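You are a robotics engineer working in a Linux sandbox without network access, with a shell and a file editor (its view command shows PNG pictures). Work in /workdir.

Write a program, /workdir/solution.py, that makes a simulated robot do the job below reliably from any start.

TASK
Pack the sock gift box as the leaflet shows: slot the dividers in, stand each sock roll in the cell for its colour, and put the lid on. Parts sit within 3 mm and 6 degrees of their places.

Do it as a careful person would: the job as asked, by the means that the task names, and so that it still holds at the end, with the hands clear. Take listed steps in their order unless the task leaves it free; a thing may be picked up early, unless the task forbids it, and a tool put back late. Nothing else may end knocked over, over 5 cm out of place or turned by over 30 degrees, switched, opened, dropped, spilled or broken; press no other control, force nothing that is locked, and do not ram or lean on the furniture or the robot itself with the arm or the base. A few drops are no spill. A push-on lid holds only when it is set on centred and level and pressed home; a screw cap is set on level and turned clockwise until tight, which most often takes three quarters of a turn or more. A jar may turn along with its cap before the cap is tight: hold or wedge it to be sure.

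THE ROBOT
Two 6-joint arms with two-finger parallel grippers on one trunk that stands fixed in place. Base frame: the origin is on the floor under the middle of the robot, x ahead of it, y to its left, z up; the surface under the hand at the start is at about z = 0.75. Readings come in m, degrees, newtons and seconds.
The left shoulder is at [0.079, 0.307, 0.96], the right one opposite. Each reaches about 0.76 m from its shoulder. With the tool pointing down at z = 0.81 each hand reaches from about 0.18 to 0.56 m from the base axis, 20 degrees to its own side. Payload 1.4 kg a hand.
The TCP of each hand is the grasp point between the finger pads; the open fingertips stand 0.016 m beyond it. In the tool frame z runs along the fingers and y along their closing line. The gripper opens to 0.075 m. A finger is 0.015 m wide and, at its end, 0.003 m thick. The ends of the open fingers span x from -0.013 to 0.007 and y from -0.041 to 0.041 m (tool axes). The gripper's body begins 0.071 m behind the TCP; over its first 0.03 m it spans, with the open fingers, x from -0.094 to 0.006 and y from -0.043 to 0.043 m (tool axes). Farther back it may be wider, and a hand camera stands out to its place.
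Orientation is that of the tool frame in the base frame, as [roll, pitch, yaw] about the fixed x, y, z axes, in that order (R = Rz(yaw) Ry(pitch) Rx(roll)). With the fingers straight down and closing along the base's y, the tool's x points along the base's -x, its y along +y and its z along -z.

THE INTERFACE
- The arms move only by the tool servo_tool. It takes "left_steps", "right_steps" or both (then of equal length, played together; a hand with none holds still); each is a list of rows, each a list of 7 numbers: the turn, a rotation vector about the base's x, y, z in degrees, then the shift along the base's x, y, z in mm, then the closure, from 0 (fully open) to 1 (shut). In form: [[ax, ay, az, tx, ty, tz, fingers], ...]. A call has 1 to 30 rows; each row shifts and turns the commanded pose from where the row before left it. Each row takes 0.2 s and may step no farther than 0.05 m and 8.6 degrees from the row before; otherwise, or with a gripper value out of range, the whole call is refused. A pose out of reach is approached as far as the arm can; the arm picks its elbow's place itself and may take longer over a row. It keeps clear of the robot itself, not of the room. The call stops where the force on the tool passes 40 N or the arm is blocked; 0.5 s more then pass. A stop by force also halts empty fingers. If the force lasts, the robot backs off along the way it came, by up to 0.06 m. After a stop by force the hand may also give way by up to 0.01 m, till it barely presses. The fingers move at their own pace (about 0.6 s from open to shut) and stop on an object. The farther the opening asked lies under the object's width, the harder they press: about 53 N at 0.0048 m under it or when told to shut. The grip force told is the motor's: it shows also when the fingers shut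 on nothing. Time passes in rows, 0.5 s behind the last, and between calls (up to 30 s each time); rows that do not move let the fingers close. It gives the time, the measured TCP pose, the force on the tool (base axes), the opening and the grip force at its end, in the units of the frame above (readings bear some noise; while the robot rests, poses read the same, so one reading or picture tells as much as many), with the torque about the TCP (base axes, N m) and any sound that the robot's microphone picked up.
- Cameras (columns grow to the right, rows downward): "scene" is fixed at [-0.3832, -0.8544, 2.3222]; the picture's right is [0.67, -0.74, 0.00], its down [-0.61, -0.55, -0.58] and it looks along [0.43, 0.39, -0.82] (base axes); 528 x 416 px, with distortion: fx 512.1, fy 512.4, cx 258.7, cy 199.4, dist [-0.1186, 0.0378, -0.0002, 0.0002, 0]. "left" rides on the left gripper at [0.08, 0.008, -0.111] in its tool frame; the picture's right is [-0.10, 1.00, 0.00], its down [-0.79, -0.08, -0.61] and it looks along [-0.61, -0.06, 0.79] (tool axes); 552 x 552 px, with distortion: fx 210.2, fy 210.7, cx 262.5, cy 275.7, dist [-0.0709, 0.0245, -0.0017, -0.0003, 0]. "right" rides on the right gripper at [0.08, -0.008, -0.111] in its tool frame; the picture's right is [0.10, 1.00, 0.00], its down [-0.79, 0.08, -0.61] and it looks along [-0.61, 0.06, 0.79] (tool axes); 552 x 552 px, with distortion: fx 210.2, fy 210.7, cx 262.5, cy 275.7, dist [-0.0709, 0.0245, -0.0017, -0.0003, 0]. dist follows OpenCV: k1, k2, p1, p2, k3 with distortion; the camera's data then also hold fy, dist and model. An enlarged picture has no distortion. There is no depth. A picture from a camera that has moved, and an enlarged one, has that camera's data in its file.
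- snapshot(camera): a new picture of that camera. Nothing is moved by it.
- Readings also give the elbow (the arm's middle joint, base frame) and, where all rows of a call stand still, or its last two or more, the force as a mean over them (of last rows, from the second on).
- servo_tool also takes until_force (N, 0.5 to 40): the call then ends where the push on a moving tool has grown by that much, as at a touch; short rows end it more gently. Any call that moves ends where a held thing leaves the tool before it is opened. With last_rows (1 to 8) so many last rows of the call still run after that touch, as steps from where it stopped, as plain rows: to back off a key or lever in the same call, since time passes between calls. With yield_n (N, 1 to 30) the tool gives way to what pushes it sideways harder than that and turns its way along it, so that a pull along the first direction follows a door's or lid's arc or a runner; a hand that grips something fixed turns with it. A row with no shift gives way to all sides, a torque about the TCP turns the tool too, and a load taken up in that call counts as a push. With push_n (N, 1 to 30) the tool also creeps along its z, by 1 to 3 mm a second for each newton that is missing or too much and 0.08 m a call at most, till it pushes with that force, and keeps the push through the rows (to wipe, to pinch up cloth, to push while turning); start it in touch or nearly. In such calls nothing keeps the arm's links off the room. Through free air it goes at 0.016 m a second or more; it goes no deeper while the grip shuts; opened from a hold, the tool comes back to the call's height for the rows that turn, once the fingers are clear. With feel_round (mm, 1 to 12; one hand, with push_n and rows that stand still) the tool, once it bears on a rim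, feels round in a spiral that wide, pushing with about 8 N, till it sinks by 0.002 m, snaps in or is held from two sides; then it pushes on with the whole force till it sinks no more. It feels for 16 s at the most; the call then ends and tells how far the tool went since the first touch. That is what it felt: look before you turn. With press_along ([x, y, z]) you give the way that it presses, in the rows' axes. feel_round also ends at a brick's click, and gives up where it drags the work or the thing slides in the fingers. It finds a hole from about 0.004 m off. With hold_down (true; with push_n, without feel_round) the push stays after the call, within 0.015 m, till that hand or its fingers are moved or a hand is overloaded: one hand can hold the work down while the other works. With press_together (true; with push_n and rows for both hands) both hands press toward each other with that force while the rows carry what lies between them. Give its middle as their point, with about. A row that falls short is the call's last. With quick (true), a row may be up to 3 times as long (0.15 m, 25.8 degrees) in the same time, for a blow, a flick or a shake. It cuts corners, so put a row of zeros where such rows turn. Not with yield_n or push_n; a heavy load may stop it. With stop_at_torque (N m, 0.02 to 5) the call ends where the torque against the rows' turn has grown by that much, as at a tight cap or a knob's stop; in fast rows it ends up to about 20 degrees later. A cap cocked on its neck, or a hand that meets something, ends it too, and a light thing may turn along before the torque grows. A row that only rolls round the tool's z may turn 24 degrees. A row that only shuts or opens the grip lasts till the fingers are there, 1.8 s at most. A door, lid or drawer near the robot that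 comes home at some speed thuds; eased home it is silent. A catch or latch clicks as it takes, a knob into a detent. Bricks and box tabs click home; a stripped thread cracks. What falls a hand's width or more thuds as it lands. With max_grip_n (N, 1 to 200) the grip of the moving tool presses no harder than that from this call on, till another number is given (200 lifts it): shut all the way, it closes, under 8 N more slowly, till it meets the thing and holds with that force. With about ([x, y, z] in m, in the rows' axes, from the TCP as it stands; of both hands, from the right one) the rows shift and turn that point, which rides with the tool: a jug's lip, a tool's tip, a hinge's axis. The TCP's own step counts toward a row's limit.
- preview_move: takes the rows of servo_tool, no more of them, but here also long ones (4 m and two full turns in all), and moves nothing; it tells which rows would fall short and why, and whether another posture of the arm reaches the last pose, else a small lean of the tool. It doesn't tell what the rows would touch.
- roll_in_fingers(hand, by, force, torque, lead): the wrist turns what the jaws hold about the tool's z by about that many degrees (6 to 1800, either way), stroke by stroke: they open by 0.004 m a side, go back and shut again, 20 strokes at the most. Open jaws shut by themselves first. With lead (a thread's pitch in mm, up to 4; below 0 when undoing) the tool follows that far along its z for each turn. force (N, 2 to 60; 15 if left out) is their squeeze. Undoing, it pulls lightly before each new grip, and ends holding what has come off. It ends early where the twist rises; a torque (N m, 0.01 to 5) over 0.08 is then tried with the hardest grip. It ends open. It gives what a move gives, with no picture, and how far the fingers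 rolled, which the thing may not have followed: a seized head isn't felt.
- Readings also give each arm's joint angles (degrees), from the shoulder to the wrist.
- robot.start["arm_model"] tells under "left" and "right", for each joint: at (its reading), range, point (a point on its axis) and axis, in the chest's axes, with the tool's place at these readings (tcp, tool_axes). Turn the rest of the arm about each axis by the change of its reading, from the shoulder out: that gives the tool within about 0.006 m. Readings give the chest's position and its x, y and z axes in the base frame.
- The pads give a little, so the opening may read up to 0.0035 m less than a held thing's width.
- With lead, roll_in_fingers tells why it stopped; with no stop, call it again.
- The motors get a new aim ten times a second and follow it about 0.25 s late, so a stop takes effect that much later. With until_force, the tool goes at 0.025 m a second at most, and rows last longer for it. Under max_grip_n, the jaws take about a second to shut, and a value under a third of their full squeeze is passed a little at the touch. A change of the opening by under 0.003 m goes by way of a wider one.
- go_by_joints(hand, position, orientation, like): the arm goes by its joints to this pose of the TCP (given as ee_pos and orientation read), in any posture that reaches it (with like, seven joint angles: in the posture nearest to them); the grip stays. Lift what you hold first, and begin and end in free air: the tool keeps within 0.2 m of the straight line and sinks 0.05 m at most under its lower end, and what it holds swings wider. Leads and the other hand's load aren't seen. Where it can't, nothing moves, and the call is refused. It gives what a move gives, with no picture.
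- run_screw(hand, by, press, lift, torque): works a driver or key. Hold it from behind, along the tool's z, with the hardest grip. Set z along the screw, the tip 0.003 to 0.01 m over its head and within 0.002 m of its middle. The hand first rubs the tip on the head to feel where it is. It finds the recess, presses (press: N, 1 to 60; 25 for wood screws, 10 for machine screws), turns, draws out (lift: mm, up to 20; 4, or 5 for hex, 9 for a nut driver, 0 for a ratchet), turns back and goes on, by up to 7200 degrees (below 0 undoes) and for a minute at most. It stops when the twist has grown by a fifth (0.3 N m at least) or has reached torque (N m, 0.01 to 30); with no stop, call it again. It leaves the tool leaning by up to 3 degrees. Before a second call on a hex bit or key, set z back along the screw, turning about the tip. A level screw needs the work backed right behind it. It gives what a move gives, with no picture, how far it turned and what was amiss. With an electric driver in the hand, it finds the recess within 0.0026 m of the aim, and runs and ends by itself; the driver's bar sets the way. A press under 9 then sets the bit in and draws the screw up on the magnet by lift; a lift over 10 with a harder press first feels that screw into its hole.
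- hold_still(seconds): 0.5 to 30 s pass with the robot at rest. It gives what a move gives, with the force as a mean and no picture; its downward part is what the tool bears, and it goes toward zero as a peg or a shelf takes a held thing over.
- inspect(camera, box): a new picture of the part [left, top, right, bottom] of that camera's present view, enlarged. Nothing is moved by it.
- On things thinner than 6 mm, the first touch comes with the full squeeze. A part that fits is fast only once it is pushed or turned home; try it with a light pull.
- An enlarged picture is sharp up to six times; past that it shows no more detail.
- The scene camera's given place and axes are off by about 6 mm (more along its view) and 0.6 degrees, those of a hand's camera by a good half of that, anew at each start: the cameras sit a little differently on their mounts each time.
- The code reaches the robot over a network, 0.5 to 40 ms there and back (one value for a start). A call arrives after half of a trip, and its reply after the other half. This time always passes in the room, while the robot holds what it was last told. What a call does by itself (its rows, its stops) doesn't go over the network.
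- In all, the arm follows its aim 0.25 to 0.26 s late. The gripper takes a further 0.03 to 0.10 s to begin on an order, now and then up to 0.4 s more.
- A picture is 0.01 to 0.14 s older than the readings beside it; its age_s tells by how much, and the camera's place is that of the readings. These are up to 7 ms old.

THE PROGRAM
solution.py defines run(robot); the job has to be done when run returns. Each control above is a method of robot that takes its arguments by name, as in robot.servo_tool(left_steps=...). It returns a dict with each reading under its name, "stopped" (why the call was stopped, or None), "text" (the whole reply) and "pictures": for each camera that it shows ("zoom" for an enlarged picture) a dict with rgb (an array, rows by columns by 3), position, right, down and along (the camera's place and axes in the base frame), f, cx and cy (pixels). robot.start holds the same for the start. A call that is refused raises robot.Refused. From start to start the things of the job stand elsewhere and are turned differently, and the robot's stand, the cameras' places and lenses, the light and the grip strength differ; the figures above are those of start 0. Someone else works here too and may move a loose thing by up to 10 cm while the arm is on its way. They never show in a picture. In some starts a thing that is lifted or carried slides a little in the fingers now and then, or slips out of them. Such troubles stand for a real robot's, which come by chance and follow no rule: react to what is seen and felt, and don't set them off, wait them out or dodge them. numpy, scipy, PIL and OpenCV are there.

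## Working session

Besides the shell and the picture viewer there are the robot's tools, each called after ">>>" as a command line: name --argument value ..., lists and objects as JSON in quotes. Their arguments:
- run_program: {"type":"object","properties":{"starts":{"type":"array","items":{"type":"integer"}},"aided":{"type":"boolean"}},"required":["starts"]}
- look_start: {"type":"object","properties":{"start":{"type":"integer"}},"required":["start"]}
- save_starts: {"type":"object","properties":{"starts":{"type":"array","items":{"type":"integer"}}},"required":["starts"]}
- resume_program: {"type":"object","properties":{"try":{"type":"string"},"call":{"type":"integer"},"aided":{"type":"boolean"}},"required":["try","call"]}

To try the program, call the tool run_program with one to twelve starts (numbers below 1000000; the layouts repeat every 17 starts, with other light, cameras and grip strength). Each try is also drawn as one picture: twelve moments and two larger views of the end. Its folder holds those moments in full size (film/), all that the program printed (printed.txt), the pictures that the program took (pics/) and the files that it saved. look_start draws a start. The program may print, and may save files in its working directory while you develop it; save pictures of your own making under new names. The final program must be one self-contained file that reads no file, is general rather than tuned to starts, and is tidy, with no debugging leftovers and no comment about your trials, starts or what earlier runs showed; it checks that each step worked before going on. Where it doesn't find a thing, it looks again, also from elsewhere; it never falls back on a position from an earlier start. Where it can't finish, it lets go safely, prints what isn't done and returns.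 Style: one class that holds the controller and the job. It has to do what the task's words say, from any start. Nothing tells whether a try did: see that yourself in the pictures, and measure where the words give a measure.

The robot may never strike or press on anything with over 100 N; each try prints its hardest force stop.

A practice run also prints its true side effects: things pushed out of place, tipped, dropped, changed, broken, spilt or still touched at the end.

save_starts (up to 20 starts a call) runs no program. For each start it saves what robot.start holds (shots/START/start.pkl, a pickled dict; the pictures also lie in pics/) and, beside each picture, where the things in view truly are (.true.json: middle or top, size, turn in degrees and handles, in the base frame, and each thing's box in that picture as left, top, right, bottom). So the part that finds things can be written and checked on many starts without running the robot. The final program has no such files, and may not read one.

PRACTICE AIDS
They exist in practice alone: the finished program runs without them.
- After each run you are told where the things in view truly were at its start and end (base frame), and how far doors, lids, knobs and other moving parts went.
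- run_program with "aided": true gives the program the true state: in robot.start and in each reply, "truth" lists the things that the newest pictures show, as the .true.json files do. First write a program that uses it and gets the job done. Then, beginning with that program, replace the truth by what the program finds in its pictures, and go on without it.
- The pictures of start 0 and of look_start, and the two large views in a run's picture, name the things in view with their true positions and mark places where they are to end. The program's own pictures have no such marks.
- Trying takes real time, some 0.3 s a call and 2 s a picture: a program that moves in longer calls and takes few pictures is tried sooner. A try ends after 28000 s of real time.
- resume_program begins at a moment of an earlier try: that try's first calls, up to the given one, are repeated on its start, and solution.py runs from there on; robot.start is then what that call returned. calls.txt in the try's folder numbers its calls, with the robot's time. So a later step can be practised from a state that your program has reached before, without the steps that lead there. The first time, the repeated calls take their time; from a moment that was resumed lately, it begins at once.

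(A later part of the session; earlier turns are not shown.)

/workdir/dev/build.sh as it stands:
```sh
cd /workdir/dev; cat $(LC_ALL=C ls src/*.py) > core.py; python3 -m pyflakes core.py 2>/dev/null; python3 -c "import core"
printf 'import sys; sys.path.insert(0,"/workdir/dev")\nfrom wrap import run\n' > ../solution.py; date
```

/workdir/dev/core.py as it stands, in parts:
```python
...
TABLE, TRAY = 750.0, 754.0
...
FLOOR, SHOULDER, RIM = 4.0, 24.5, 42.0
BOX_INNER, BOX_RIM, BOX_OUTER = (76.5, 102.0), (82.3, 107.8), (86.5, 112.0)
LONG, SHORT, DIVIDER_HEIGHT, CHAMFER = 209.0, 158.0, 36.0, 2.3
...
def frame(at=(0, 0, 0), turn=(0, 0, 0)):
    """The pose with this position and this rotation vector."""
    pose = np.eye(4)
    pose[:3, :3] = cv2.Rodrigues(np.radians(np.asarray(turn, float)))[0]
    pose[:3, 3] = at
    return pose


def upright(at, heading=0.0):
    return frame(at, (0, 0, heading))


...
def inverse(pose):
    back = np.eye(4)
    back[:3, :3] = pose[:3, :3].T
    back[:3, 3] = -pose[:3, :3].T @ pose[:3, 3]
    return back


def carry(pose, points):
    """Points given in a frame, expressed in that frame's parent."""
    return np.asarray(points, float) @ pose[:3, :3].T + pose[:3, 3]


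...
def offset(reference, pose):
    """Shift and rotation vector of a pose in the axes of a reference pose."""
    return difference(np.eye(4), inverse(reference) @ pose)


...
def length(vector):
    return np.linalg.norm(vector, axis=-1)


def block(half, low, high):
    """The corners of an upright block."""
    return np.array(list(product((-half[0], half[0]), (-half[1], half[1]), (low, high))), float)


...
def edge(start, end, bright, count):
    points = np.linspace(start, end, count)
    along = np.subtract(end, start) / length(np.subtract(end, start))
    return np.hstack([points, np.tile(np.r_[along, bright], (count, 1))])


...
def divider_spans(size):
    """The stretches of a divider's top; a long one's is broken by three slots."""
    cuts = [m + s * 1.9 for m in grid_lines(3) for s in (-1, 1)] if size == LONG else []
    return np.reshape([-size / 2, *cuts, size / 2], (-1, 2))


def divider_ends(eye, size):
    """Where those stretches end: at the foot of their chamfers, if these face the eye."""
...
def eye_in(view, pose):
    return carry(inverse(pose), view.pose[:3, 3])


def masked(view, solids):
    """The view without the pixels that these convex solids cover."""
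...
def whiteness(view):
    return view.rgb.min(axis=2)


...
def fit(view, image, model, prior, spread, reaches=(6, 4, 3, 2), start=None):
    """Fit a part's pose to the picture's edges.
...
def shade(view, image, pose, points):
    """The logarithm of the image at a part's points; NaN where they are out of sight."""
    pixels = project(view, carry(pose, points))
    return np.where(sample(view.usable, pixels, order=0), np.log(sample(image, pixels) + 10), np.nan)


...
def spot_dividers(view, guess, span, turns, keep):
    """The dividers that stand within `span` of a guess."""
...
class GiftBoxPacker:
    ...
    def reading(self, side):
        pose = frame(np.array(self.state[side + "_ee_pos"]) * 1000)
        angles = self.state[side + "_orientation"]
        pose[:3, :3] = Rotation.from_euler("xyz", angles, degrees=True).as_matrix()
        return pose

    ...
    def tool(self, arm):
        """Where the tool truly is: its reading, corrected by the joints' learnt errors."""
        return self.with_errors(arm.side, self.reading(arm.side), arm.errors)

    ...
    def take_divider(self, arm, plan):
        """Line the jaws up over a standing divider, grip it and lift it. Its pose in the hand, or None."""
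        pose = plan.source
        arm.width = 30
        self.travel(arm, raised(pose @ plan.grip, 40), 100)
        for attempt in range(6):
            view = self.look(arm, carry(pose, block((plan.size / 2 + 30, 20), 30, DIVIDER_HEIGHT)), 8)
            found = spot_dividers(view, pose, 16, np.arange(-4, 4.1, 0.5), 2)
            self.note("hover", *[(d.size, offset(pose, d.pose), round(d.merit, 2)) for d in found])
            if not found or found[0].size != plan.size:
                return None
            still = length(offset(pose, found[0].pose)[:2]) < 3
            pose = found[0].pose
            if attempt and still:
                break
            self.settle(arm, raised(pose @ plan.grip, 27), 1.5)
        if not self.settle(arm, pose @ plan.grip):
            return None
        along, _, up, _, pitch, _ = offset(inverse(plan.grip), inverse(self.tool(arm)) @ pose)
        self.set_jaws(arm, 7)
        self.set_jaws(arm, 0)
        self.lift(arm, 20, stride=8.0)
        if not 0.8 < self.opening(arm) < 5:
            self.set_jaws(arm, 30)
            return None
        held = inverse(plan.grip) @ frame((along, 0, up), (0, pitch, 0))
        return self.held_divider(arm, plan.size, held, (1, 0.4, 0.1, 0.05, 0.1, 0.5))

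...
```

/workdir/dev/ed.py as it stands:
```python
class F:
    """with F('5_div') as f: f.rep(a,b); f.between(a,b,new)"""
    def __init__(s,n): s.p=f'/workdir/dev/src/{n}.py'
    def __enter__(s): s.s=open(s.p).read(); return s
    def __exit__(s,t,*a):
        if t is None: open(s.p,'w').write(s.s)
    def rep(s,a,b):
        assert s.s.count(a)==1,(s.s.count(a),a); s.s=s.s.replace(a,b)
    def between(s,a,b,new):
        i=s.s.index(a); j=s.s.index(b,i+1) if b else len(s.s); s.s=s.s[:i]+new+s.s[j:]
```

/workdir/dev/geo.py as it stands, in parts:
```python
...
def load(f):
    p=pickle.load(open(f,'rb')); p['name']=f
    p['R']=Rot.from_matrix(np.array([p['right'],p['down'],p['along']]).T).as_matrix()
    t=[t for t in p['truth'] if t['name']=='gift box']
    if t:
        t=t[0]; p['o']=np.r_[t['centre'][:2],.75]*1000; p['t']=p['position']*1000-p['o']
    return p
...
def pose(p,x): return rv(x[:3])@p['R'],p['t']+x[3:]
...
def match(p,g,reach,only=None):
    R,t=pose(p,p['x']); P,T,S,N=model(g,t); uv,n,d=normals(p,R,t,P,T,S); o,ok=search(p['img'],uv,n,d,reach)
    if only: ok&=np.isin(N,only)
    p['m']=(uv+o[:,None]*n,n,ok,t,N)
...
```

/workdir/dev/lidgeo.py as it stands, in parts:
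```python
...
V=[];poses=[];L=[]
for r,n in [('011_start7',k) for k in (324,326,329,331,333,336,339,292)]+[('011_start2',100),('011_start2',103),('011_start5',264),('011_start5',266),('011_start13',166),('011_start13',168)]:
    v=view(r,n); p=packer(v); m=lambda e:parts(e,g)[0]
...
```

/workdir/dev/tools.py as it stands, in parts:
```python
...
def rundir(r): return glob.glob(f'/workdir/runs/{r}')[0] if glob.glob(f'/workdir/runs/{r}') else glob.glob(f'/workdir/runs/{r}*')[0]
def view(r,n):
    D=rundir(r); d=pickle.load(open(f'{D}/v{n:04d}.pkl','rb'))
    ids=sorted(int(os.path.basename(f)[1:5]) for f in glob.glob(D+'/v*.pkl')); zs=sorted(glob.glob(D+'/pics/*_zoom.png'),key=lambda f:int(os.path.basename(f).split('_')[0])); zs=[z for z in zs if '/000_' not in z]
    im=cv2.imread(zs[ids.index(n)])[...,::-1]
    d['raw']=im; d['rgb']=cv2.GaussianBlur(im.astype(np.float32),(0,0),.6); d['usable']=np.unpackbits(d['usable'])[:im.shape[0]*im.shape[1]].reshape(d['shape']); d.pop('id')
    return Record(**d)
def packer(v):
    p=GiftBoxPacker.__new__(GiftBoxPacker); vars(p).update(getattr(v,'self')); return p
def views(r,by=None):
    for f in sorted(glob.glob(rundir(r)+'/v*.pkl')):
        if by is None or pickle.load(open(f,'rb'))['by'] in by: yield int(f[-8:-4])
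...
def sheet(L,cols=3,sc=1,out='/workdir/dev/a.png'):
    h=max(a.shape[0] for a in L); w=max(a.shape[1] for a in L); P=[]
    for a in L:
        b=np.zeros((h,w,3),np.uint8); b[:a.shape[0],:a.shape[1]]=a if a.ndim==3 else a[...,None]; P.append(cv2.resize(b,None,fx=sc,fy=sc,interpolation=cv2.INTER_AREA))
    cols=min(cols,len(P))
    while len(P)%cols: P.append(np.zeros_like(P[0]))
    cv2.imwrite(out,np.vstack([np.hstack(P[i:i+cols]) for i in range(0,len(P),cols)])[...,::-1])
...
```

View /workdir/dev/a.png

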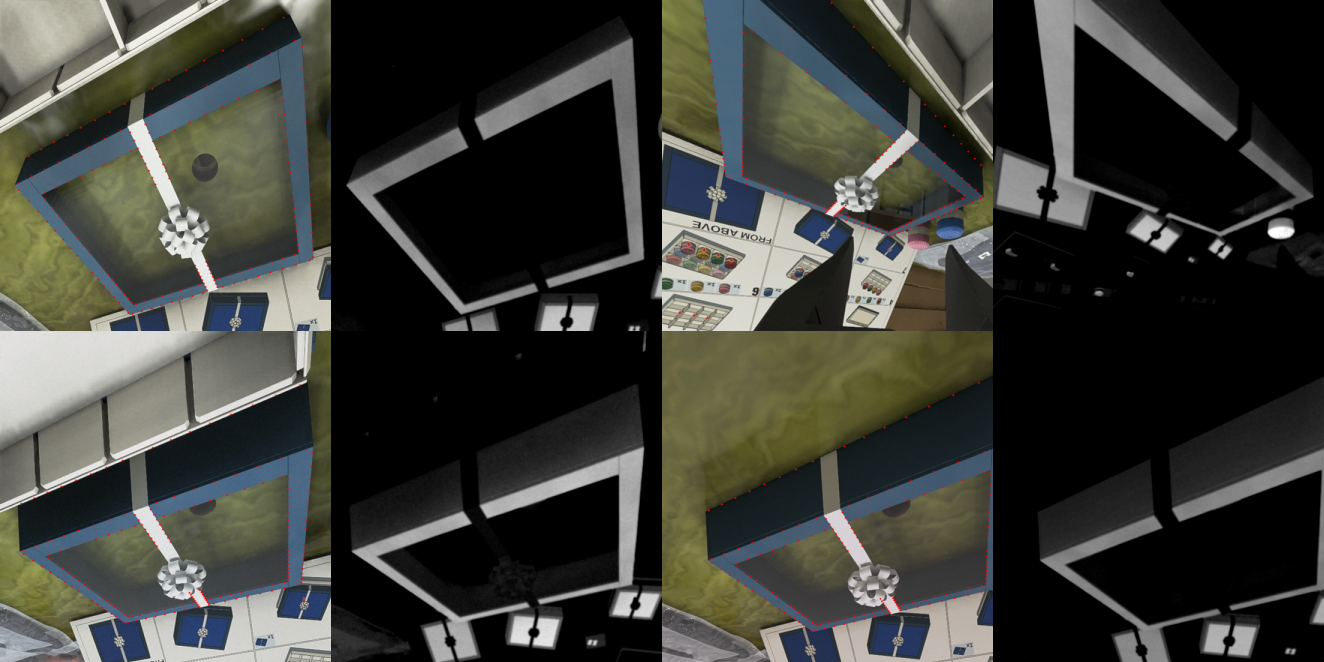

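```bash
cd /workdir/dev && for r in 011_start5 011_start7 011_start13 010_start5 010_start13 010_start8 010_start0; do echo $r; ./lg $r | grep -E " held " | cut -c1-70 | head -12 | tr '\n' ';'; echo; done; cat > t.py <<'EOF'
from tools import *
L=[]
for r in ('011_start5','011_start7','010_start5','010_start13'):
    for n in list(views(r,['held_divider']))[:2]:
        im=view(r,n).raw.copy(); cv2.putText(im,f'{r} {n}',(4,20),0,.7,(255,0,0),2); L.append(im)
sheet(L,4,.7)
EOF
rm -f a.png; python3 t.py
```

```text
011_start5
#40 held [-0.2 -0. -0. 0. 0. 0.2] 0.72 18 ;#43 held [-9.5 0. -1.3 -0. 0.8 -0.] 0.88 22 ;#59 held [-2.5 0. 0.4 -0. -0.6 -0.] 0.66 19 ;#71 held [-1. 0. 0.1 -0. -0.2 -0.] 0.66 19 ;#81 held [-2.7 -0. -1.2 -0. 0.8 0.] 0.66 19 ;#97 held [0. 0. -0.5 -0. 0.4 0.] 0.61 19 ;#112 held [0. -0. -0.8 0. 0.5 0.] 0.61 19 ;#129 held [-0.5 0. 0.7 -0. -1. 0.] 0.61 19 ;#147 held [2. 0. 0.3 -0. -0.8 0.] 0.61 19 ;#168 held [-3. 0. -0.5 -0. 0.3 -0.] 0.66 19 ;#181 held [-0.5 -0. -0.8 0. 0.7 0.] 0.61 19 ;#195 held [-0.2 0. -0.1 -0. 0.2 0.] 0.61 19 ;
011_start7
#40 held [1.7 -0.3 -0. 0. -0.1 0.] 0.76 19 ;#43 held [-7. 0. 0.2 -0. -0.1 -0.] 0.76 19 ;#55 held [0. -0. -1.6 0. -2.5 0.] 0.72 21 ;#65 held [6.8 -0. -1.9 0. 0.9 0.] 0.72 21 ;#95 held [-1.2 -0.1 -0. 0. -0. 0.1] 0.64 16 ;#98 held [-0.5 0. -1.3 -0. -0. -0.1] 0.89 24 ;#112 held [-0.5 0. -1.3 -0. -0.1 -0.] 0.89 24 ;#142 held [-1.2 -0.1 -0. 0. -0. 0.2] 0.84 16 ;#145 held [-0.5 0. -0.2 -0. -0. -0.] 0.89 17 ;#163 held [-0.5 0. 0.1 -0. -0.1 -0.] 0.95 18 ;#175 held [-0.5 0. 0.3 -0. -0.2 -0.] 0.89 17 ;#187 held [-0.5 0. 0.1 -0. -0.2 -0.] 0.89 17 ;
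011_start13
#44 held [-0.1 0.4 -0. -0. -0.1 -0.6] 0.37 7 ;#47 held [-0.5 -0. -0.6 0. -0.1 0.] 0.11 2 ;#69 held [-9.7 0. 3.7 -0. 5.7 -0.] 0.77 10 ;#83 held [2.7 0. 1.6 -0. -2.5 -0.] 0.82 14 ;#99 held [-0.2 0. -1.7 -0. -3.1 0.] 0.82 18 ;
010_start5
#38 held [0. 0. 0.2 -0. 0.1 0.] 1.0 25 ;#41 held [-8. -0. -0.3 0. 0. 0.] 0.92 23 ;#60 held [-4.5 -0. 0. 0. -0.6 0.] 0.55 16 ;#85 held [-4.2 -0. -1.1 0. 1.3 0.] 0.66 19 ;#106 held [-1.7 -0. -0.9 0. 0.9 0.] 0.68 21 ;#131 held [-0. 0. 0.3 -0. -0.7 0.] 0.52 16 ;#164 held [-0.2 0. 0.2 -0. -0.8 0.] 0.52 16 ;#186 held [-1. -0. -0.9 0. 0.5 0.] 0.58 18 ;#209 held [-1.7 -0. -0.8 0. 0.3 0.] 0.61 19 ;#233 held [-1.7 -0. -1.2 0. 1. 0.] 0.58 18 ;#254 held [-1.7 -0. -0.7 0. 0.4 0.] 0.55 17 ;#274 held [2. -0. -0.8 0. 0.5 0.] 0.61 19 ;
010_start13
#36 held [-0.3 -0. -0. 0. -0. 0.] 0.84 21 ;#40 held [-7.5 0. 0.8 -0. -0.3 -0.] 0.88 22 ;#57 held [7.7 -0. -0. 0. -0.5 -0.] 0.66 19 ;#100 held [-0.3 0. -0.1 -0. -0.1 -0.3] 1.0 19 ;#104 held [0.2 0. 0.8 -0. -0.1 -0.] 1.0 19 ;#156 held [-0.7 -0.1 -0. 0. -0. 0.] 0.82 14 ;#159 held [-0.3 0. -0.2 -0. 0.2 -0.] 1.0 17 ;#174 held [-0.3 0. -0.2 -0. 0.2 -0.] 1.0 17 ;#195 held [-0.3 0. -0.2 -0. 0.2 -0.] 1.0 17 ;#211 held [-0.3 0. -0.3 -0. 0.1 -0.] 1.0 17 ;#252 held [-0.5 -0. -0. 0. -0. -0.] 0.82 14 ;#255 held [-0.3 0. -0.2 -0. -0.2 -0.] 0.95 18 ;
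010_start8
#37 held [-0.3 0.1 -0.2 -0. -0.3 -0.1] 0.84 21 ;#41 held [-0. 0. 0.1 -0. 0.1 -0.] 0.96 24 ;#82 held [-0.3 -0. -0.3 0. -0.4 -0.1] 0.76 19 ;#86 held [-0.3 0. -1.1 -0. 0.4 -0.] 0.88 22 ;#122 held [-1. -0.1 -0. 0. -0. 0.] 0.82 14 ;#125 held [0. 0. -0.3 -0. 0.3 -0.] 0.84 16 ;#151 held [-0.2 0. -0.3 -0. 0.3 -0.] 0.89 17 ;#192 held [-0.2 -0.1 0.1 0. 0.2 0.1] 1.0 17 ;#195 held [-0. 0. 0.1 -0. 0.2 -0.] 0.94 16 ;#221 held [-0.3 0. -0. -0. 0.3 -0.] 0.94 16 ;#248 held [-0.3 0. -0.1 -0. 0.3 -0.] 0.94 16 ;#269 held [-0.2 0. -0.1 -0. 0.3 -0.] 0.94 16 ;
010_start0
#43 held [-0.6 -0. -0.4 0. -0.3 0.1] 0.88 22 ;#47 held [-0. 0. 0.7 -0. -0.2 -0.] 1.0 25 ;#87 held [-0.3 -0. -0.2 0. -0.2 -0.] 0.76 19 ;#91 held [-0. 0. 0.6 -0. -0.4 -0.] 1.0 25 ;#128 held [-1. -0.1 -0. 0. -0. 0.1] 0.82 14 ;#131 held [-0. 0. -0.1 -0. 0.2 -0.] 1.0 17 ;#174 held [-0.3 -0.1 -0.2 0. -0.2 0.1] 0.82 14 ;#177 held [-0.3 0. 0.6 -0. -0.1 -0.] 1.0 17 ;#222 held [0.5 -0.3 -0. 0. -0. 0.1] 0.84 16 ;#225 held [-0.2 -0. -0.8 -0. 0.5 -0.] 1.0 17 ;#248 held [-0.2 -0. -0.7 0. 0.6 -0.] 1.0 17 ;
```

View /workdir/dev/a.png

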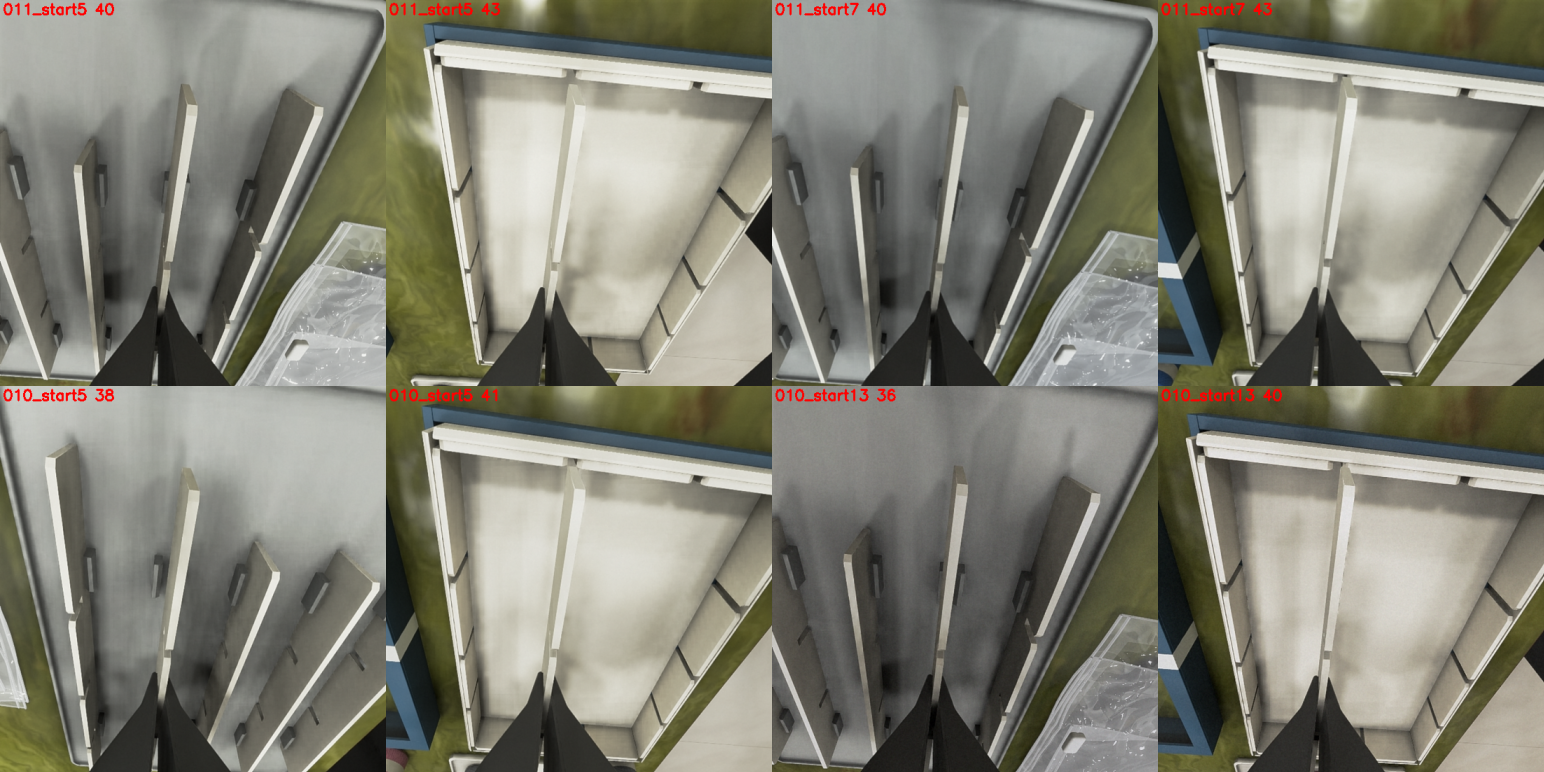

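```bash
cd /workdir/dev && cat > zl.py <<'EOF'
import sys,re,glob,numpy as np
D=glob.glob(f'/workdir/runs/{sys.argv[1]}')[0]; lo,hi=int(sys.argv[2]),int(sys.argv[3]); out=[]; pz=0
for l in open(D+'/log.txt'):
    m=re.match(r'\s*#(\d+) t\S+ (\w) n(\d+) d \[(.*?)\] at \[(.*?)\] F \[(.*?)\]',l)
    if m:
        d,a,F=[np.array(x.replace(',',' ').split(),float) for x in m.group(4,5,6)]
        if lo<=int(m[1])<=hi: out.append(f'{"W" if int(m[3])>14 else ""}{d[2]:.0f}>{a[2]-pz:.1f}({F[2]:.1f})')
        pz=a[2]
    else:
        m=re.match(r'#(\d+) (\w+) (.*)',l)
        if m and lo<=int(m[1])<=hi and m[2] not in('box','track'):
            out.append('g'+m[3].strip('[] ').split()[2] if m[2]=='guide' else '\n#'+m[1]+' '+m[2]+' '+re.sub(r'\s+',' ',m[3])[:40])
print(' '.join(out))
EOF
python3 zl.py 010_start0 47 260; echo; python3 zl.py 011_start13 44 105
```

```text
#47 held [-0. 0. 0.7 -0. -0.2 -0. ] 1.0 25 g-17.3 -7>-5.9(0.7) g-11.4 -7>-6.8(0.5) g-4.6 -5>-5.2(-0.3) g0.5 g-10.5 -3>-2.4(0.0) g-8. -3>-2.9(-0.4) g-5.8 -3>-3.2(0.1) g-2.8 -5>-6.9(0.1) -5>-4.6(0.7) -5>-4.1(-0.1) -5>-4.8(0.2) -5>-5.8(1.5) -5>-2.8(2.2) -5>-0.5(4.5) 
#66 slid [-0.5 -0.9 -1.3 -0.2 0. 0. ] 8>0.4(-0.6) 0>-0.2(-0.3) 39>35.3(-1.9) 25>27.8(-1.9) 
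#72 seated [ 1.1 0.3 0.4 -0. 0.1 -0. ] 0.95 76 
#72 plan 7.36 10.0 -88.88 90.0 W-1>1.6(0.1) -23>-19.4(1.1) 
#75 hover (209.0 [ 0.4 -0. 2. -0. -0.4 -0.4] 2.25) -12>-13.6(0.8) -3>-4.4(0.8) 
#78 hover (209.0 [-0.8 0.7 0. -0. 0. 0.2] 1.74) -12>-12.4(1.0) -12>-12.1(0.3) -1>-1.8(0.5) 0>0.2(0.9) 0>-0.3(0.8) 1>0.2(1.1) 0>-0.8(0.8) 24>19.3(-0.8) 
#87 held [-0.3 -0. -0.2 0. -0.2 -0. ] 0.76 19 W39>41.1(-1.0) -9>-4.8(1.0) 
#91 held [-0. 0. 0.6 -0. -0.4 -0. ] 1.0 25 g-18.3 -7>-6.5(0.9) g-11.5 -7>-7.4(0.1) g-4.1 -4>-3.4(0.3) g-0.8 g-11.8 -3>-3.7(0.3) g-8.3 -3>-2.5(-0.2) g-5.2 -3>-3.4(0.6) g-2.1 -5>-5.5(0.8) -5>-6.3(0.1) -5>-3.5(0.9) -5>-4.9(0.4) -5>-6.1(0.3) -5>-3.4(1.2) -5>-0.2(5.1) 
#110 slid [ 0. -0.1 -0.1 0. 0. -0.1] 7>0.5(0.6) 0>-0.1(0.0) 39>35.5(-0.3) 21>24.2(0.2) 
#116 seated [-0.3 -0.1 0. 0. -0.1 -0.1] 0.94 67 
#116 plan 7.6 10.0 -89.03 -0.0 W4>3.5(0.7) -23>-16.9(1.3) 
#119 hover (158.0 [ 0.7 1.6 1.2 0. -0.4 -0.1] 1.52) -12>-14.5(-0.2) 
#121 hover (158.0 [-0.7 -0.1 0.2 0. 0.5 -0. ] 1.4) -12>-11.6(1.0) -12>-12.3(0.7) -5>-5.4(0.5) 0>-1.1(0.8) 0>-0.1(0.6) 25>19.9(-0.7) 
#128 held [-1. -0.1 -0. 0. -0. 0.1] 0.82 14 W29>34.9(0.7) 
#131 held [-0. 0. -0.1 -0. 0.2 -0. ] 1.0 17 g-18.4 -7>-6.0(-0.1) g-12.3 -7>-6.7(0.5) g-5.5 -6>-5.9(1.3) g0.5 0>-0.2(-0.2) g0.8 1>-0.4(0.7) g1.2 1>-0.1(-0.2) g1.2 g-9.8 -3>-1.5(0.1) g-8.2 -3>-1.7(0.5) g-6.5 -3>-3.5(0.6) g-3.1 -3>-2.5(0.0) g-0.3 -5>-5.7(0.1) -5>-3.7(1.0) -5>-3.7(0.6) -5>-7.2(1.2) -5>-4.0(0.2) -5>-1.8(6.0) 
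#157 slid [-0. -0.4 -2. 0. -0. -0.1] 6>0.4(-0.1) 0>-0.1(-0.4) 39>36.0(-0.4) 22>23.3(0.1) 
#163 seated [-0.4 -0.1 0.1 0. 0.2 -0.1] 0.95 55 
#163 plan 7.53 10.0 -88.98 -0.0 W-23>-17.7(0.5) 
#165 hover (158.0 [-0.2 0.4 2.8 0. 0. -0.3] 1.54) -12>-12.1(0.3) 
#167 hover (158.0 [-0.1 0.4 -0.2 0. 0. 0.1] 1.27) -12>-11.4(1.1) -12>-12.6(0.8) -5>-4.5(0.4) -0>-1.3(1.4) 0>-0.4(0.3) 26>21.2(-0.1) 
#174 held [-0.3 -0.1 -0.2 0. -0.2 0.1] 0.82 14 W29>36.5(1.8) 
#177 held [-0.3 0. 0.6 -0. -0.1 -0. ] 1.0 17 g-20.2 -7>-8.5(0.5) g-11.9 -7>-8.5(0.3) g-3.4 -3>-2.6(-0.6) g-0.4 g-11.4 -3>-2.2(0.0) g-9.3 -3>-2.6(-0.5) g-7. -3>-4.5(0.1) g-2.3 -5>-3.4(-0.7) -5>-5.3(-0.3) -5>-5.6(0.5) -5>-4.8(0.9) -5>-5.0(0.7) -5>-4.6(2.1) -5>-0.4(1.6) -5>-0.3(6.5) 
#197 slid [-0.3 -0.6 -0.8 -0.3 -0.2 -0.2] 12>0.5(0.6) 0>-0.1(-0.6) 39>35.8(-0.3) 22>24.4(0.7) 
#203 seated [-0.1 -0.1 0.1 0. -0.1 -0. ] 0.95 55 72>75.1(-1.1) 
#205 dividers (158.0 [ 515.8 -550.7] 1.02) 
#205 plan 6.9 15.0 -89.41 -0.0 W-94>-95.1(0.1) W94>91.7(1.1) 
#209 dividers (209.0 [ 519.1 -574.6] 0.98) -2>2.1(-1.7) 
#212 dividers (209.0 [ 279. -540.3] 1.27) (209.0 [ 506 
#212 plan 7.65 10.0 -89.96 -0.0 W-91>-88.0(0.2) 
#214 hover (158.0 [-1.4 8. 2.2 0. -0.2 0.5] 1.51) -12>-14.7(1.5) -3>-2.8(0.1) 
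#217 hover (158.0 [-1.6 1.4 1.6 0. -0.2 0.4] 1.22) -12>-11.4(0.8) -12>-13.1(0.0) 0>1.9(-0.6) 24>18.4(-0.5) 
#222 held [ 0.5 -0.3 -0. 0. -0. 0.1] 0.84 16 W26>31.1(0.7) 
#225 held [-0.2 -0. -0.8 -0. 0.5 -0. ] 1.0 17 g-15.8 -7>-8.3(0.0) g-8.2 -7>-5.6(-0.3) g-2.1 -2>-1.6(0.4) g-0.5 g-11.5 -3>-0.3(1.3) g-11.2 -3>-3.0(0.5) g-8.3 -3>-7.4(0.2) g-1.1 -5>-2.7(0.7) -5>-5.0(1.7) -5>-5.0(1.1) -5>-6.1(0.0) -5>-5.1(0.1) -5>-0.6(3.2) 
#243 slid [-0.5 -0.1 -4.6 -0.1 0.3 -0.1] 0>-0.2(5.1) 
#244 wiggled 0.2 33>24.3(0.1) 22>28.5(0.5) 
#248 held [-0.2 -0. -0.7 0. 0.6 -0. ] 1.0 17 g-18.1 -7>-8.8(0.4) g-9.2 -7>-6.1(-0.5) g-3.1 -3>-2.3(2.2) g-0.8 g-11.8 -3>-0.3(3.2) g-11.6 0>-5.9(0.0) 
#257 wiggled 5.96 -5>-3.0(-0.1) -5>-5.5(0.3) -5>-4.4(0.4)


#44 held [-0.1 0.4 -0. -0. -0.1 -0.6] 0.37 7 W38>40.0(0.0) 
#47 held [-0.5 -0. -0.6 0. -0.1 0. ] 0.11 2 g-18.5 -8>-8.2(0.1) g-10.6 -8>-6.8(0.7) g-3.5 -4>-6.2(0.0) g2.5 2>2.9(0.8) g0.4 0>-1.1(-0.1) g1.2 1>0.0(-1.1) g1.2 1>0.1(-0.9) g1.3 W-14>-8.3(1.5) 
#62 entered [ -1.4 -0.8 -31.3 -0.1 0.3 0.1] False -7>-2.1(2.0) -7>-1.0(4.5) 
#64 slid [ -1.5 -1.2 -28.1 -0.1 0.6 0.1] 
#64 entered [ -1.5 -1.2 -28.1 -0.1 0.6 0.1] True W0>-1.0(4.6) 42>24.9(-0.7) -0>4.6(-1.0) 
#69 held [-9.7 0. 3.7 -0. 5.7 -0. ] 0.77 10 g-20.8 -8>-6.4(0.4) g-14.1 -8>-5.4(-0.5) g-9. -8>-9.0(0.0) g0.1 W-14>-16.5(-0.4) 
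#76 entered [ -0.2 -0.6 -24.4 -0.4 0.2 0. ] False -7>-1.3(1.9) -7>-1.7(3.9) 
#78 slid [ -1.3 -2.5 -21.4 -0.9 0.4 -0.2] 
#78 entered [ -1.3 -2.5 -21.4 -0.9 0.4 -0.2] True W0>-2.1(2.9) 40>25.8(-0.7) 8>14.9(1.3) 
#83 held [ 2.7 0. 1.6 -0. -2.5 -0. ] 0.82 14 g-19.7 -8>-9.3(-0.3) g-10.6 -8>-5.5(0.1) g-5.2 -5>-5.7(-0.2) g0.4 W-14>-11.4(1.4) 
#90 entered [ -2.2 -1.3 -29.1 -0.3 0.7 0.1] False -7>-0.9(1.9) -7>-2.1(4.4) 
#92 slid [ -1.9 -2.2 -26. -1.1 0.5 0.2] 
#92 entered [ -1.9 -2.2 -26. -1.1 0.5 0.2] True W0>-4.3(3.4) -7>-2.9(4.2) 
#94 slid [ -2.7 -2.6 -18.9 -1.4 0.4 -0. ] 
#94 entered [ -2.7 -2.6 -18.9 -1.4 0.4 -0. ] True W0>-2.5(3.6) 44>25.2(-0.9) 11>19.9(0.1) 
#99 held [-0.2 0. -1.7 -0. -3.1 0. ] 0.82 18 g-18.4 -8>-15.1(0.8) g-3.1 -3>-1.6(0.4) g-1.4 -1>-3.2(0.4) g2.
```

```bash
cd /workdir/dev && cat > t.py <<'EOF'
from tools import *
for r in ('010_start0','010_start5','010_start8','010_start13','011_start7','011_start13','011_start2'):
    o=[]
    for n in list(views(r,['track_box','take_divider']))[:42]:
        d=pickle.load(open(f'{rundir(r)}/v{n:04d}.pkl','rb')); p=packer(Record(**d)); o.append(('*' if d['by']!='track_box' else '')+f"{p.reading('right')[2,3]-p.right.command[2,3]:.1f}")
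    print(r,' '.join(o))
EOF
python3 t.py; ./lg 011_start2 | cut -c1-330 | head -20; grep -h TEXT ../runs/011_start2/log.txt | head -3 | cut -c100-700
```

```text
010_start0 *2.1 *2.9 *0.8 *1.9 *5.6 *2.9 *5.1 *2.6 *3.5 *3.4 *1.3 *6.6 *3.7
010_start5 *1.9 *0.6
010_start8 *4.3 *-0.8 *5.3 *5.3 *2.9 *2.8 *3.9 *1.9
010_start13 *4.1 *4.1 *-1.7 *3.8 *1.9 *3.2 *2.5 *4.2 *3.8 *5.0 *1.8 *2.9 *4.1 *-3.7
011_start7 *2.1 *-2.1 *3.3 *1.6 *4.6 *3.9 *5.4 *4.5 *6.4 *7.1 *7.0 *8.0 *6.8
011_start13 *-2.4 *4.2 *3.7
011_start2 *29.9 *39.7 *25.0 *52.2 *51.5 *92.1 *92.4 *98.1 *100.5
#0 >> find_box 
#3 >> calibrate right 
#4 >> calibrate_mount right 
#12 >> calibrate left 
#14 >> calibrate_mount left 
#23 >> slot_divider 209.0 1 25.5 
#23 >> find_dividers 209.0 
#25 dividers (209.0 [587.2 -421.5] 1.55 True) (158.0 [428.5 -419.7] 1.44 True) (158.0 [468.4 -420.2] 1.19 True) (209.0 [547.7 -421.1] 1.19 True) (158.0 [508.1 -420.4] 1.16 True) 
#25 plan 2.92 40.0 -90.19 90.0 
#25 >> take_divider right . 
 #26 t46.2 r n15 d [143.7 12.5 -161.4] at [575.1 -401.3 847.5] F [-3.7,1.0,-0.2] op 30.0 g 0.1 TEXT right hand out of reach,approached as far as the arm can: row 13 (row 13: the arm can't take that pose from this posture; short by
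#27 hover (209.0 [-32.9 -13.2 0. -0. -0. -0.2] 1.26) 
#29 hover 
#29 >> find_dividers 209.0 
 #30 t48.8 r n16 d [-137.3 -39.9 173.4] at [567.4 -374. 867.1] F [5.2,0.7,0.3] op 0.0 g 39.4 TEXT right hand out of reach,approached as far as the arm can: row 2 (row 2: joint 4 at its end (1 is at the shoulder); short by 0.025 m 
#31 dividers (158.0 [464.1 -411.4] 1.38 False) (158.0 [608. -435.5] 1.36 True) (158.0 [503.2 -413.6] 1.35 True) (209.0 [541.2 -407.6] 1.32 True) (209.0 [578. -409.3] 1.21 True) (158.0 [423.6 -415.4] 1.05 False) 
#31 plan 7.22 10.0 89.42 90.0 
#31 >> take_divider right . 
 #32 t52.1 r n30 d [99.3 0.9 -127.8] at [572.3 -373.5 879.9] F [1.3,0.3,0.6] op 30.0 g 0.1 TEXT right hand out of reach,approached as far as the arm can: row 1 (row 1: joint 4 at its end (1 is at the shoulder); short by 0.014 m an
#34 hover 
0.1 TEXT right hand out of reach, approached as far as the arm can: row 13 (row 13: the arm can't take that pose from this posture; short by 0.003 m and 1.0 degrees)
4 TEXT right hand out of reach, approached as far as the arm can: row 2 (row 2: joint 4 at its end (1 is at the shoulder); short by 0.025 m and 0.0 degrees)
1 TEXT right hand out of reach, approached as far as the arm can: row 1 (row 1: joint 4 at its end (1 is at the shoulder); short by 0.014 m and 7.0 degrees)
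```

```bash
cd /workdir/dev
rm -f a.png; python3 tools.py 011_start13 4 0.7 $(python3 -c "
from tools import *
print(*list(views('011_start13',['take_divider','held_divider']))[2:6])")
```

```text
(no output)
```

View /workdir/dev/a.png

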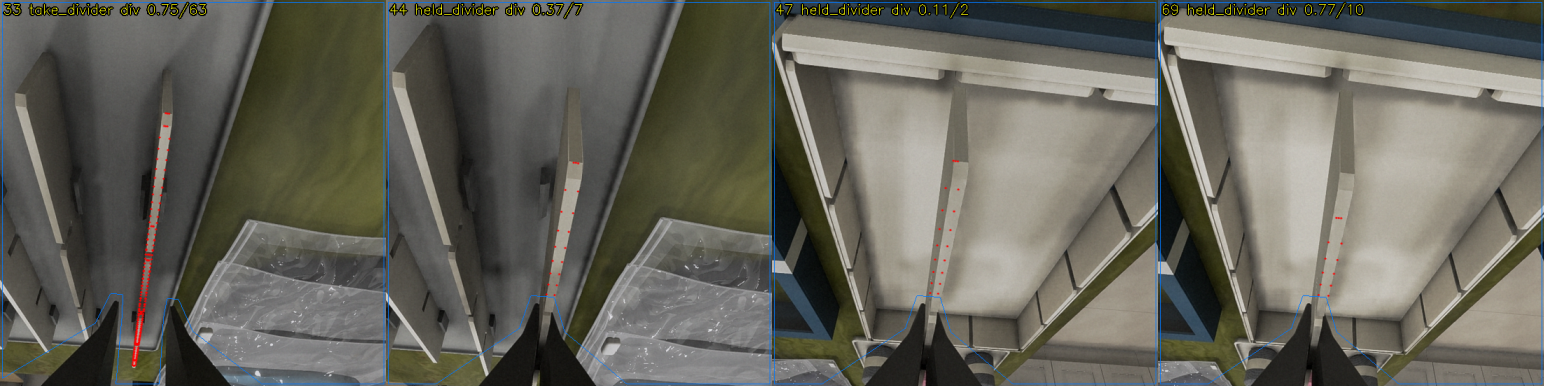

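```bash
cd /workdir/dev && cat > e.py <<'EOF'
from ed import F
with F('2a_divsight') as f:
    f.between('def slide_divider','def has_dark_side','''def end_merits(view, image, size, pose, shifts):
    """For each shift along a divider, how plainly its evenly bright top ends where it should."""
    eye = eye_in(view, pose)
    ends = divider_ends(eye, size)
    spots = ends[:, :3] + shifts[:, None, None] * (1, 0, 0)
    outside, brink, inside = (np.array([shade(view, image, pose, spots + d * ends[:, 6:]) for d in depths])
                              for depths in ((-0.6, -1.4), (0.8, 1.6), np.arange(3, 14, 1.5)))
    lowest = np.fmin.reduce(inside)
    steps = (np.minimum(brink.min(axis=0), lowest) - outside.mean(axis=0)).clip(-0.3, None)
    uneven = (np.fmax.reduce(inside) - lowest - 0.08).clip(0, 0.3)
    steep = (eye[2] - DIVIDER_HEIGHT) / length(eye - ends[:, :3])
    weights = steep ** 2 * np.where(np.abs(ends[:, 0]) > size / 2 - 5, 0.5, 0.17)
    return (0.35 * np.tanh(steps / 0.35) - uneven) * weights


def slide_divider(view, image, size, pose, span):
    """Slide a divider along its line to where the picture shows its bright top and its ends."""
    x = np.arange(-span - size / 2 - 24, span + size / 2 + 24, 0.5)
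    middle, left, right = (shade(view, image, pose, np.outer(x, (1, 0, 0)) + (0, y, DIVIDER_HEIGHT))
                           for y in (0, 2.8, -2.8))
    ridge = np.nan_to_num(np.clip(middle - (left + right) / 2, 0, 0.16) / 0.08 - 1)
    shifts = np.arange(-span, span + 0.1, 0.25)
    beyond = np.abs(x - shifts[:, None]) - size / 2
    outside = (beyond > 4) & (beyond < 24)
    merit = ((beyond < 0) @ ridge - 3 * (outside @ ridge.clip(0))) * 0.5 / np.sqrt(size * SHORT)
    ends = end_merits(view, image, size, pose, shifts)
    merit += np.nansum(ends, axis=1)
    best = merit.argmax()
    return Record(size=size, pose=pose @ frame((shifts[best], 0, 0)), merit=merit[best],
                  whole=np.isfinite(ends[best, [1, -2]]).all())


def fit_held_divider(view, size, pose, spread):
    """A divider in the jaws: its line from its top's edges, its shift from its near end."""
    image = cv2.GaussianBlur(whiteness(view), (0, 0), 0.9)
    line = fit(view, 2.2 * image, partial(divider_sides, size=size), pose, spread, (9, 6, 4, 3))
    shifts = np.arange(-16, 16.1, 0.25)
    merit = np.nansum(end_merits(view, image, size, line.pose, shifts), axis=1) - 0.006 * np.abs(shifts)
    return Record(pose=line.pose @ frame((shifts[merit.argmax()], 0, 0)), support=line.support, merit=merit.max())


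''')
with F('1_models') as f:
    f.between('def divider_edges','def roll_solid','''def divider_sides(_eye, size):
    return np.vstack([edge((a + 5, s * 1.5, DIVIDER_HEIGHT), (b - 5, s * 1.5, DIVIDER_HEIGHT), (0, -s, 0),
                           int((b - a) / 6)) for a, b in divider_spans(size) for s in (-1, 1)])


def divider_edges(eye, size):
    """The bright top face of a divider."""
    return np.vstack([divider_ends(eye, size), divider_sides(eye, size)])


''')
EOF
python3 e.py; bash build.sh; cat > t.py <<'EOF'
from tools import *
np.set_printoptions(precision=1)
def heldpose(p,v):
    L=p.right.load
    if L is None: return None
    size=length(L[0]-L[4])-4; B=block((size/2+2,3.5),-2,37); M=np.linalg.lstsq(np.c_[B,np.ones(8)],L,rcond=None)[0].T
    return round(size),np.vstack([M,(0,0,0,1)])
for r in ('011_start5','011_start7','011_start13','010_start5','010_start13','010_start8','010_start0'):
    N=list(views(r,['held_divider'])); V=[view(r,n) for n in N]; o=[]
    for k,(n,v) in enumerate(zip(N,V)):
        p=packer(v); T=p.tool(p.right)
        if p.right.load is None:
            if k+1==len(V): break
            size,held=heldpose(packer(V[k+1]),V[k+1]); f=fit_held_divider(v,size,T@held,(0.1,0.4,0.1,0.05,0.1,0.5)); d=offset(T@held,f.pose); held=inverse(T)@f.pose
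            o.append(f'\n  {size} #{n} x{d[0]:.1f} y{d[1]:.1f} {f.support:.1f}/{f.merit:.2f} |'); c=0
        else:
            c+=1
            if c>4: continue
            f=fit_held_divider(v,size,T@held,(0.1,0.04,3,0.05,5,0.04)); d=offset(T@held,f.pose)
            o.append(f'#{n} x{d[0]:.1f} z{d[2]:.1f} p{d[4]:.1f} {f.support:.1f}/{f.merit:.2f};')
    print(r,' '.join(o))
EOF
python3 t.py
```

```text
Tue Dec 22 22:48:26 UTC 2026
011_start5 
  209 #40 x-0.0 y0.0 1.0/0.54 | #43 x-0.5 z0.2 p0.3 1.0/0.39; #59 x-0.0 z0.2 p-0.2 1.0/0.36; #71 x-0.0 z-0.0 p0.0 1.0/0.37; #81 x0.2 z0.0 p-0.2 1.0/0.35;
011_start7 
  209 #40 x-0.5 y-0.1 1.0/0.41 | #43 x-0.2 z-0.1 p0.3 1.0/0.35; #55 x1.2 z-0.1 p-3.1 1.0/0.47; #65 x0.2 z-0.5 p-3.3 1.0/0.51; 
  209 #95 x-0.5 y-0.0 1.0/0.47 | #98 x-0.5 z0.1 p0.6 1.0/0.39; #112 x-0.5 z0.1 p0.3 1.0/0.50; 
  158 #142 x0.0 y0.0 1.0/0.44 | #145 x-0.2 z-0.3 p0.5 0.9/0.46; #163 x-0.5 z-0.5 p0.8 0.9/0.45; #175 x-0.5 z-0.4 p0.8 0.9/0.45; #187 x-0.2 z-0.3 p0.4 0.9/0.46; 
  158 #220 x-0.0 y-0.0 1.0/0.33 | #223 x-0.5 z-0.4 p0.7 0.9/0.44;
011_start13 
  209 #44 x-0.3 y0.3 0.6/0.19 | #47 x-0.0 z0.8 p-0.3 0.8/0.22; #69 x-1.0 z1.2 p1.6 0.8/0.23; #83 x0.0 z0.7 p0.6 0.7/0.27; #99 x1.5 z-0.8 p-4.1 0.9/0.23;
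010_start5 
  209 #38 x0.2 y0.0 1.0/0.58 | #41 x0.2 z0.3 p-0.7 1.0/0.45; #60 x0.5 z0.1 p-0.8 1.0/0.44; #85 x0.7 z0.2 p-0.9 1.0/0.46; #106 x0.7 z0.3 p-1.1 1.0/0.44;
010_start13 
  209 #36 x-0.0 y0.0 1.0/0.54 | #40 x-2.0 z0.4 p1.4 1.0/0.55; #57 x-1.0 z0.3 p0.7 1.0/0.55; 
  209 #100 x0.7 y-0.0 1.0/0.26 | #104 x-1.5 z-0.2 p0.9 1.0/0.23; 
  158 #156 x-0.0 y-0.0 1.0/0.42 | #159 x-0.2 z-0.4 p0.5 1.0/0.42; #174 x-0.2 z-0.5 p0.6 1.0/0.42; #195 x-0.0 z-0.5 p0.4 1.0/0.43; #211 x-0.0 z-0.5 p0.4 1.0/0.43; 
  158 #252 x-0.0 y0.0 1.0/0.41 | #255 x0.0 z-0.3 p0.0 0.9/0.42; #273 x-0.2 z-0.4 p0.1 0.9/0.42; 
  158 #326 x-0.0 y-0.0 1.0/0.43 | #329 x0.0 z-0.6 p0.3 0.9/0.43; #352 x0.3 z-0.8 p-0.1 1.0/0.43;
010_start8 
  209 #37 x-0.0 y0.0 1.0/0.58 | #41 x-1.2 z-0.4 p1.2 1.0/0.53; 
  209 #82 x-0.2 y-0.0 1.0/0.55 | #86 x-0.5 z-0.3 p0.5 1.0/0.53; 
  158 #122 x-0.0 y0.0 1.0/0.43 | #125 x-0.0 z-0.2 p0.3 0.9/0.43; #151 x-0.0 z-0.3 p0.4 0.9/0.43; 
  158 #192 x0.0 y-0.0 1.0/0.41 | #195 x-0.2 z-0.2 p0.8 0.9/0.42; #221 x-0.2 z-0.5 p0.9 0.9/0.41; #248 x-0.2 z-0.6 p1.0 0.9/0.41; #269 x-0.2 z-0.4 p0.8 0.9/0.42;
010_start0 
  209 #43 x0.2 y-0.0 1.0/0.54 | #47 x-1.2 z0.3 p0.8 1.0/0.55; 
  209 #87 x-0.0 y-0.0 1.0/0.50 | #91 x-0.2 z0.3 p0.1 1.0/0.57; 
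  158 #128 x0.0 y-0.0 1.0/0.43 | #131 x-0.5 z-0.6 p0.9 1.0/0.42; 
  158 #174 x-0.0 y0.0 1.0/0.42 | #177 x-0.5 z0.0 p0.7 1.0/0.41; 
  158 #222 x0.0 y-0.1 1.0/0.43 | #225 x-0.0 z-0.7 p0.3 0.9/0.43; #248 x-0.0 z-0.6 p0.3 0.9/0.42;
```

```bash
cd /workdir/dev && cat > t2.py <<'EOF'
from tools import *
import time
for r in ('011_start2','011_start5','011_start7','011_start13','010_start5','010_start13','010_start8','010_start0'):
    for n in list(views(r,['surveys']))[1:4]:
        v=view(r,n); p=packer(v)
        if p.box is None: continue
        T=[(round(t['size'][0]*1000),np.array(t['centre'][:2])*1000) for t in v.truth if 'divider' in t['name'] and t['centre'][1]<p.box[1,3]/1000-.15]
        found=spot_dividers(masked(v,[carry(p.box,block(BOX_OUTER,0,RIM))]),upright((450,-380,TRAY),90),(270,330),np.arange(-30,31,1.0),30); o=[]
        for d in found:
            t=min(T,key=lambda t:length(t[1]-d.pose[:2,3])) if T else (0,0); e=d.pose[:2,3]-t[1]
            o.append(f"{d.merit:.2f}{'' if d.whole else 'p'}"+(f'({e[0]:.0f},{e[1]:.0f})' if t[0]==d.size and length(e)<25 else f'!{d.size:.0f}/{t[0]}({e[0]:.0f},{e[1]:.0f})'))
        print(r[2:],n,len(T),*o)
    o=[]
    for n in list(views(r,['take_divider']))[:8]:
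        v=view(r,n); p=packer(v); T=p.tool(p.right); g=upright((T[0,3],T[1,3]-13,TRAY),-90)
        o.append('/'.join(f'{d.size:.0f}:{d.merit:.2f}@{d.pose[1,3]:.1f}' for d in spot_dividers(v,g,16,np.arange(-4,4.1,0.5),2)) or '-')
    print('   hover',*o)
EOF
python3 t2.py
```

```text
1_start2 25 5 1.49(9,-5) 1.33(7,-7) 1.23(8,-5) 1.16(8,-5) 1.07(8,-6)
1_start2 31 5 1.06(3,1) 1.05!158/209(28,-21) 0.95(-2,1) 0.94(1,1) 0.94p(4,4)
1_start2 36 5 1.24(12,-9) 1.22(13,-6) 1.06(12,-6) 1.02!158/209(51,-164) 0.96p(11,-12)
   hover 209:0.81@-388.2 209:0.92@-421.4 - 158:1.06@-395.0 209:1.77@-421.7 209:1.13@-371.5 209:2.04@-421.8 209:1.81@-420.7
1_start5 26 5 1.21(-19,-5) 1.12!209/158(19,-11) 1.09(-20,-7) 1.02(20,-8) 0.84(18,-11)
   hover 209:1.97@-320.2 209:1.78@-320.5
1_start7 27 5 1.68(1,-2) 1.39p(2,-1) 1.31(2,-1) 1.26(2,-1) 1.15(1,-2)
1_start7 244 1 1.41p(-1,-3)
   hover 209:1.98@-313.7 209:1.75@-312.9 209:1.90@-315.6 209:1.49@-314.8 158:1.54@-316.6 158:1.49@-315.6 158:1.35@-317.2 158:1.30@-316.9
1_start13 25 5 1.94(-14,-9) 1.56(-14,-8) 1.47(-14,-9) 1.39(-14,-8) 1.21(-14,-9)
   hover 209:1.04@-473.4 209:0.92@-474.7 209:1.04@-476.4
0_start5 25 5 2.22!209/158(20,-7) 2.09(19,-9) 1.42(-20,-6) 0.85p(-19,-4)
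   hover 209:1.46@-323.2 209:1.36@-323.5
0_start13 25 5 1.43(-14,-6) 1.37p(-14,-9) 1.36(-14,-7) 1.34(-14,-8) 1.24(-14,-7)
0_start13 139 3 1.41p(-14,-8) 1.35(-13,-9) 1.09(-13,-9)
0_start13 143 3 1.48(-14,-8) 1.41(-14,-9) 1.20(-14,-9)
   hover 209:1.53@-474.0 209:1.43@-474.1 209:0.89@-476.1 209:1.03@-475.6 209:0.85@-473.1 - - 158:1.40@-472.7
0_start8 25 5 1.68(-5,-5) 1.39p(-6,-2) 1.39(-5,-3) 1.37(-5,-4) 1.20(-5,-5)
   hover 209:1.75@-470.1 209:1.40@-469.0 209:1.63@-470.1 209:1.33@-468.5 158:1.38@-468.1 158:1.23@-467.7 158:1.38@-468.6 158:1.29@-468.5
0_start0 25 5 1.59p(7,2) 1.57p(8,2) 1.26p(6,3) 1.15p(6,2)
0_start0 29 5 1.64p(8,3) 1.54p(9,4) 1.28p(8,4) 1.16p(7,3)
0_start0 33 5 1.60p(8,2) 1.57p(8,3) 1.25p(7,3) 1.15p(7,3)
   hover 158:1.25@-513.1 158:1.38@-512.3 209:1.45@-512.7 209:1.30@-512.6 209:1.30@-513.8 209:1.24@-511.2 158:1.41@-512.8 158:1.35@-512.7
```

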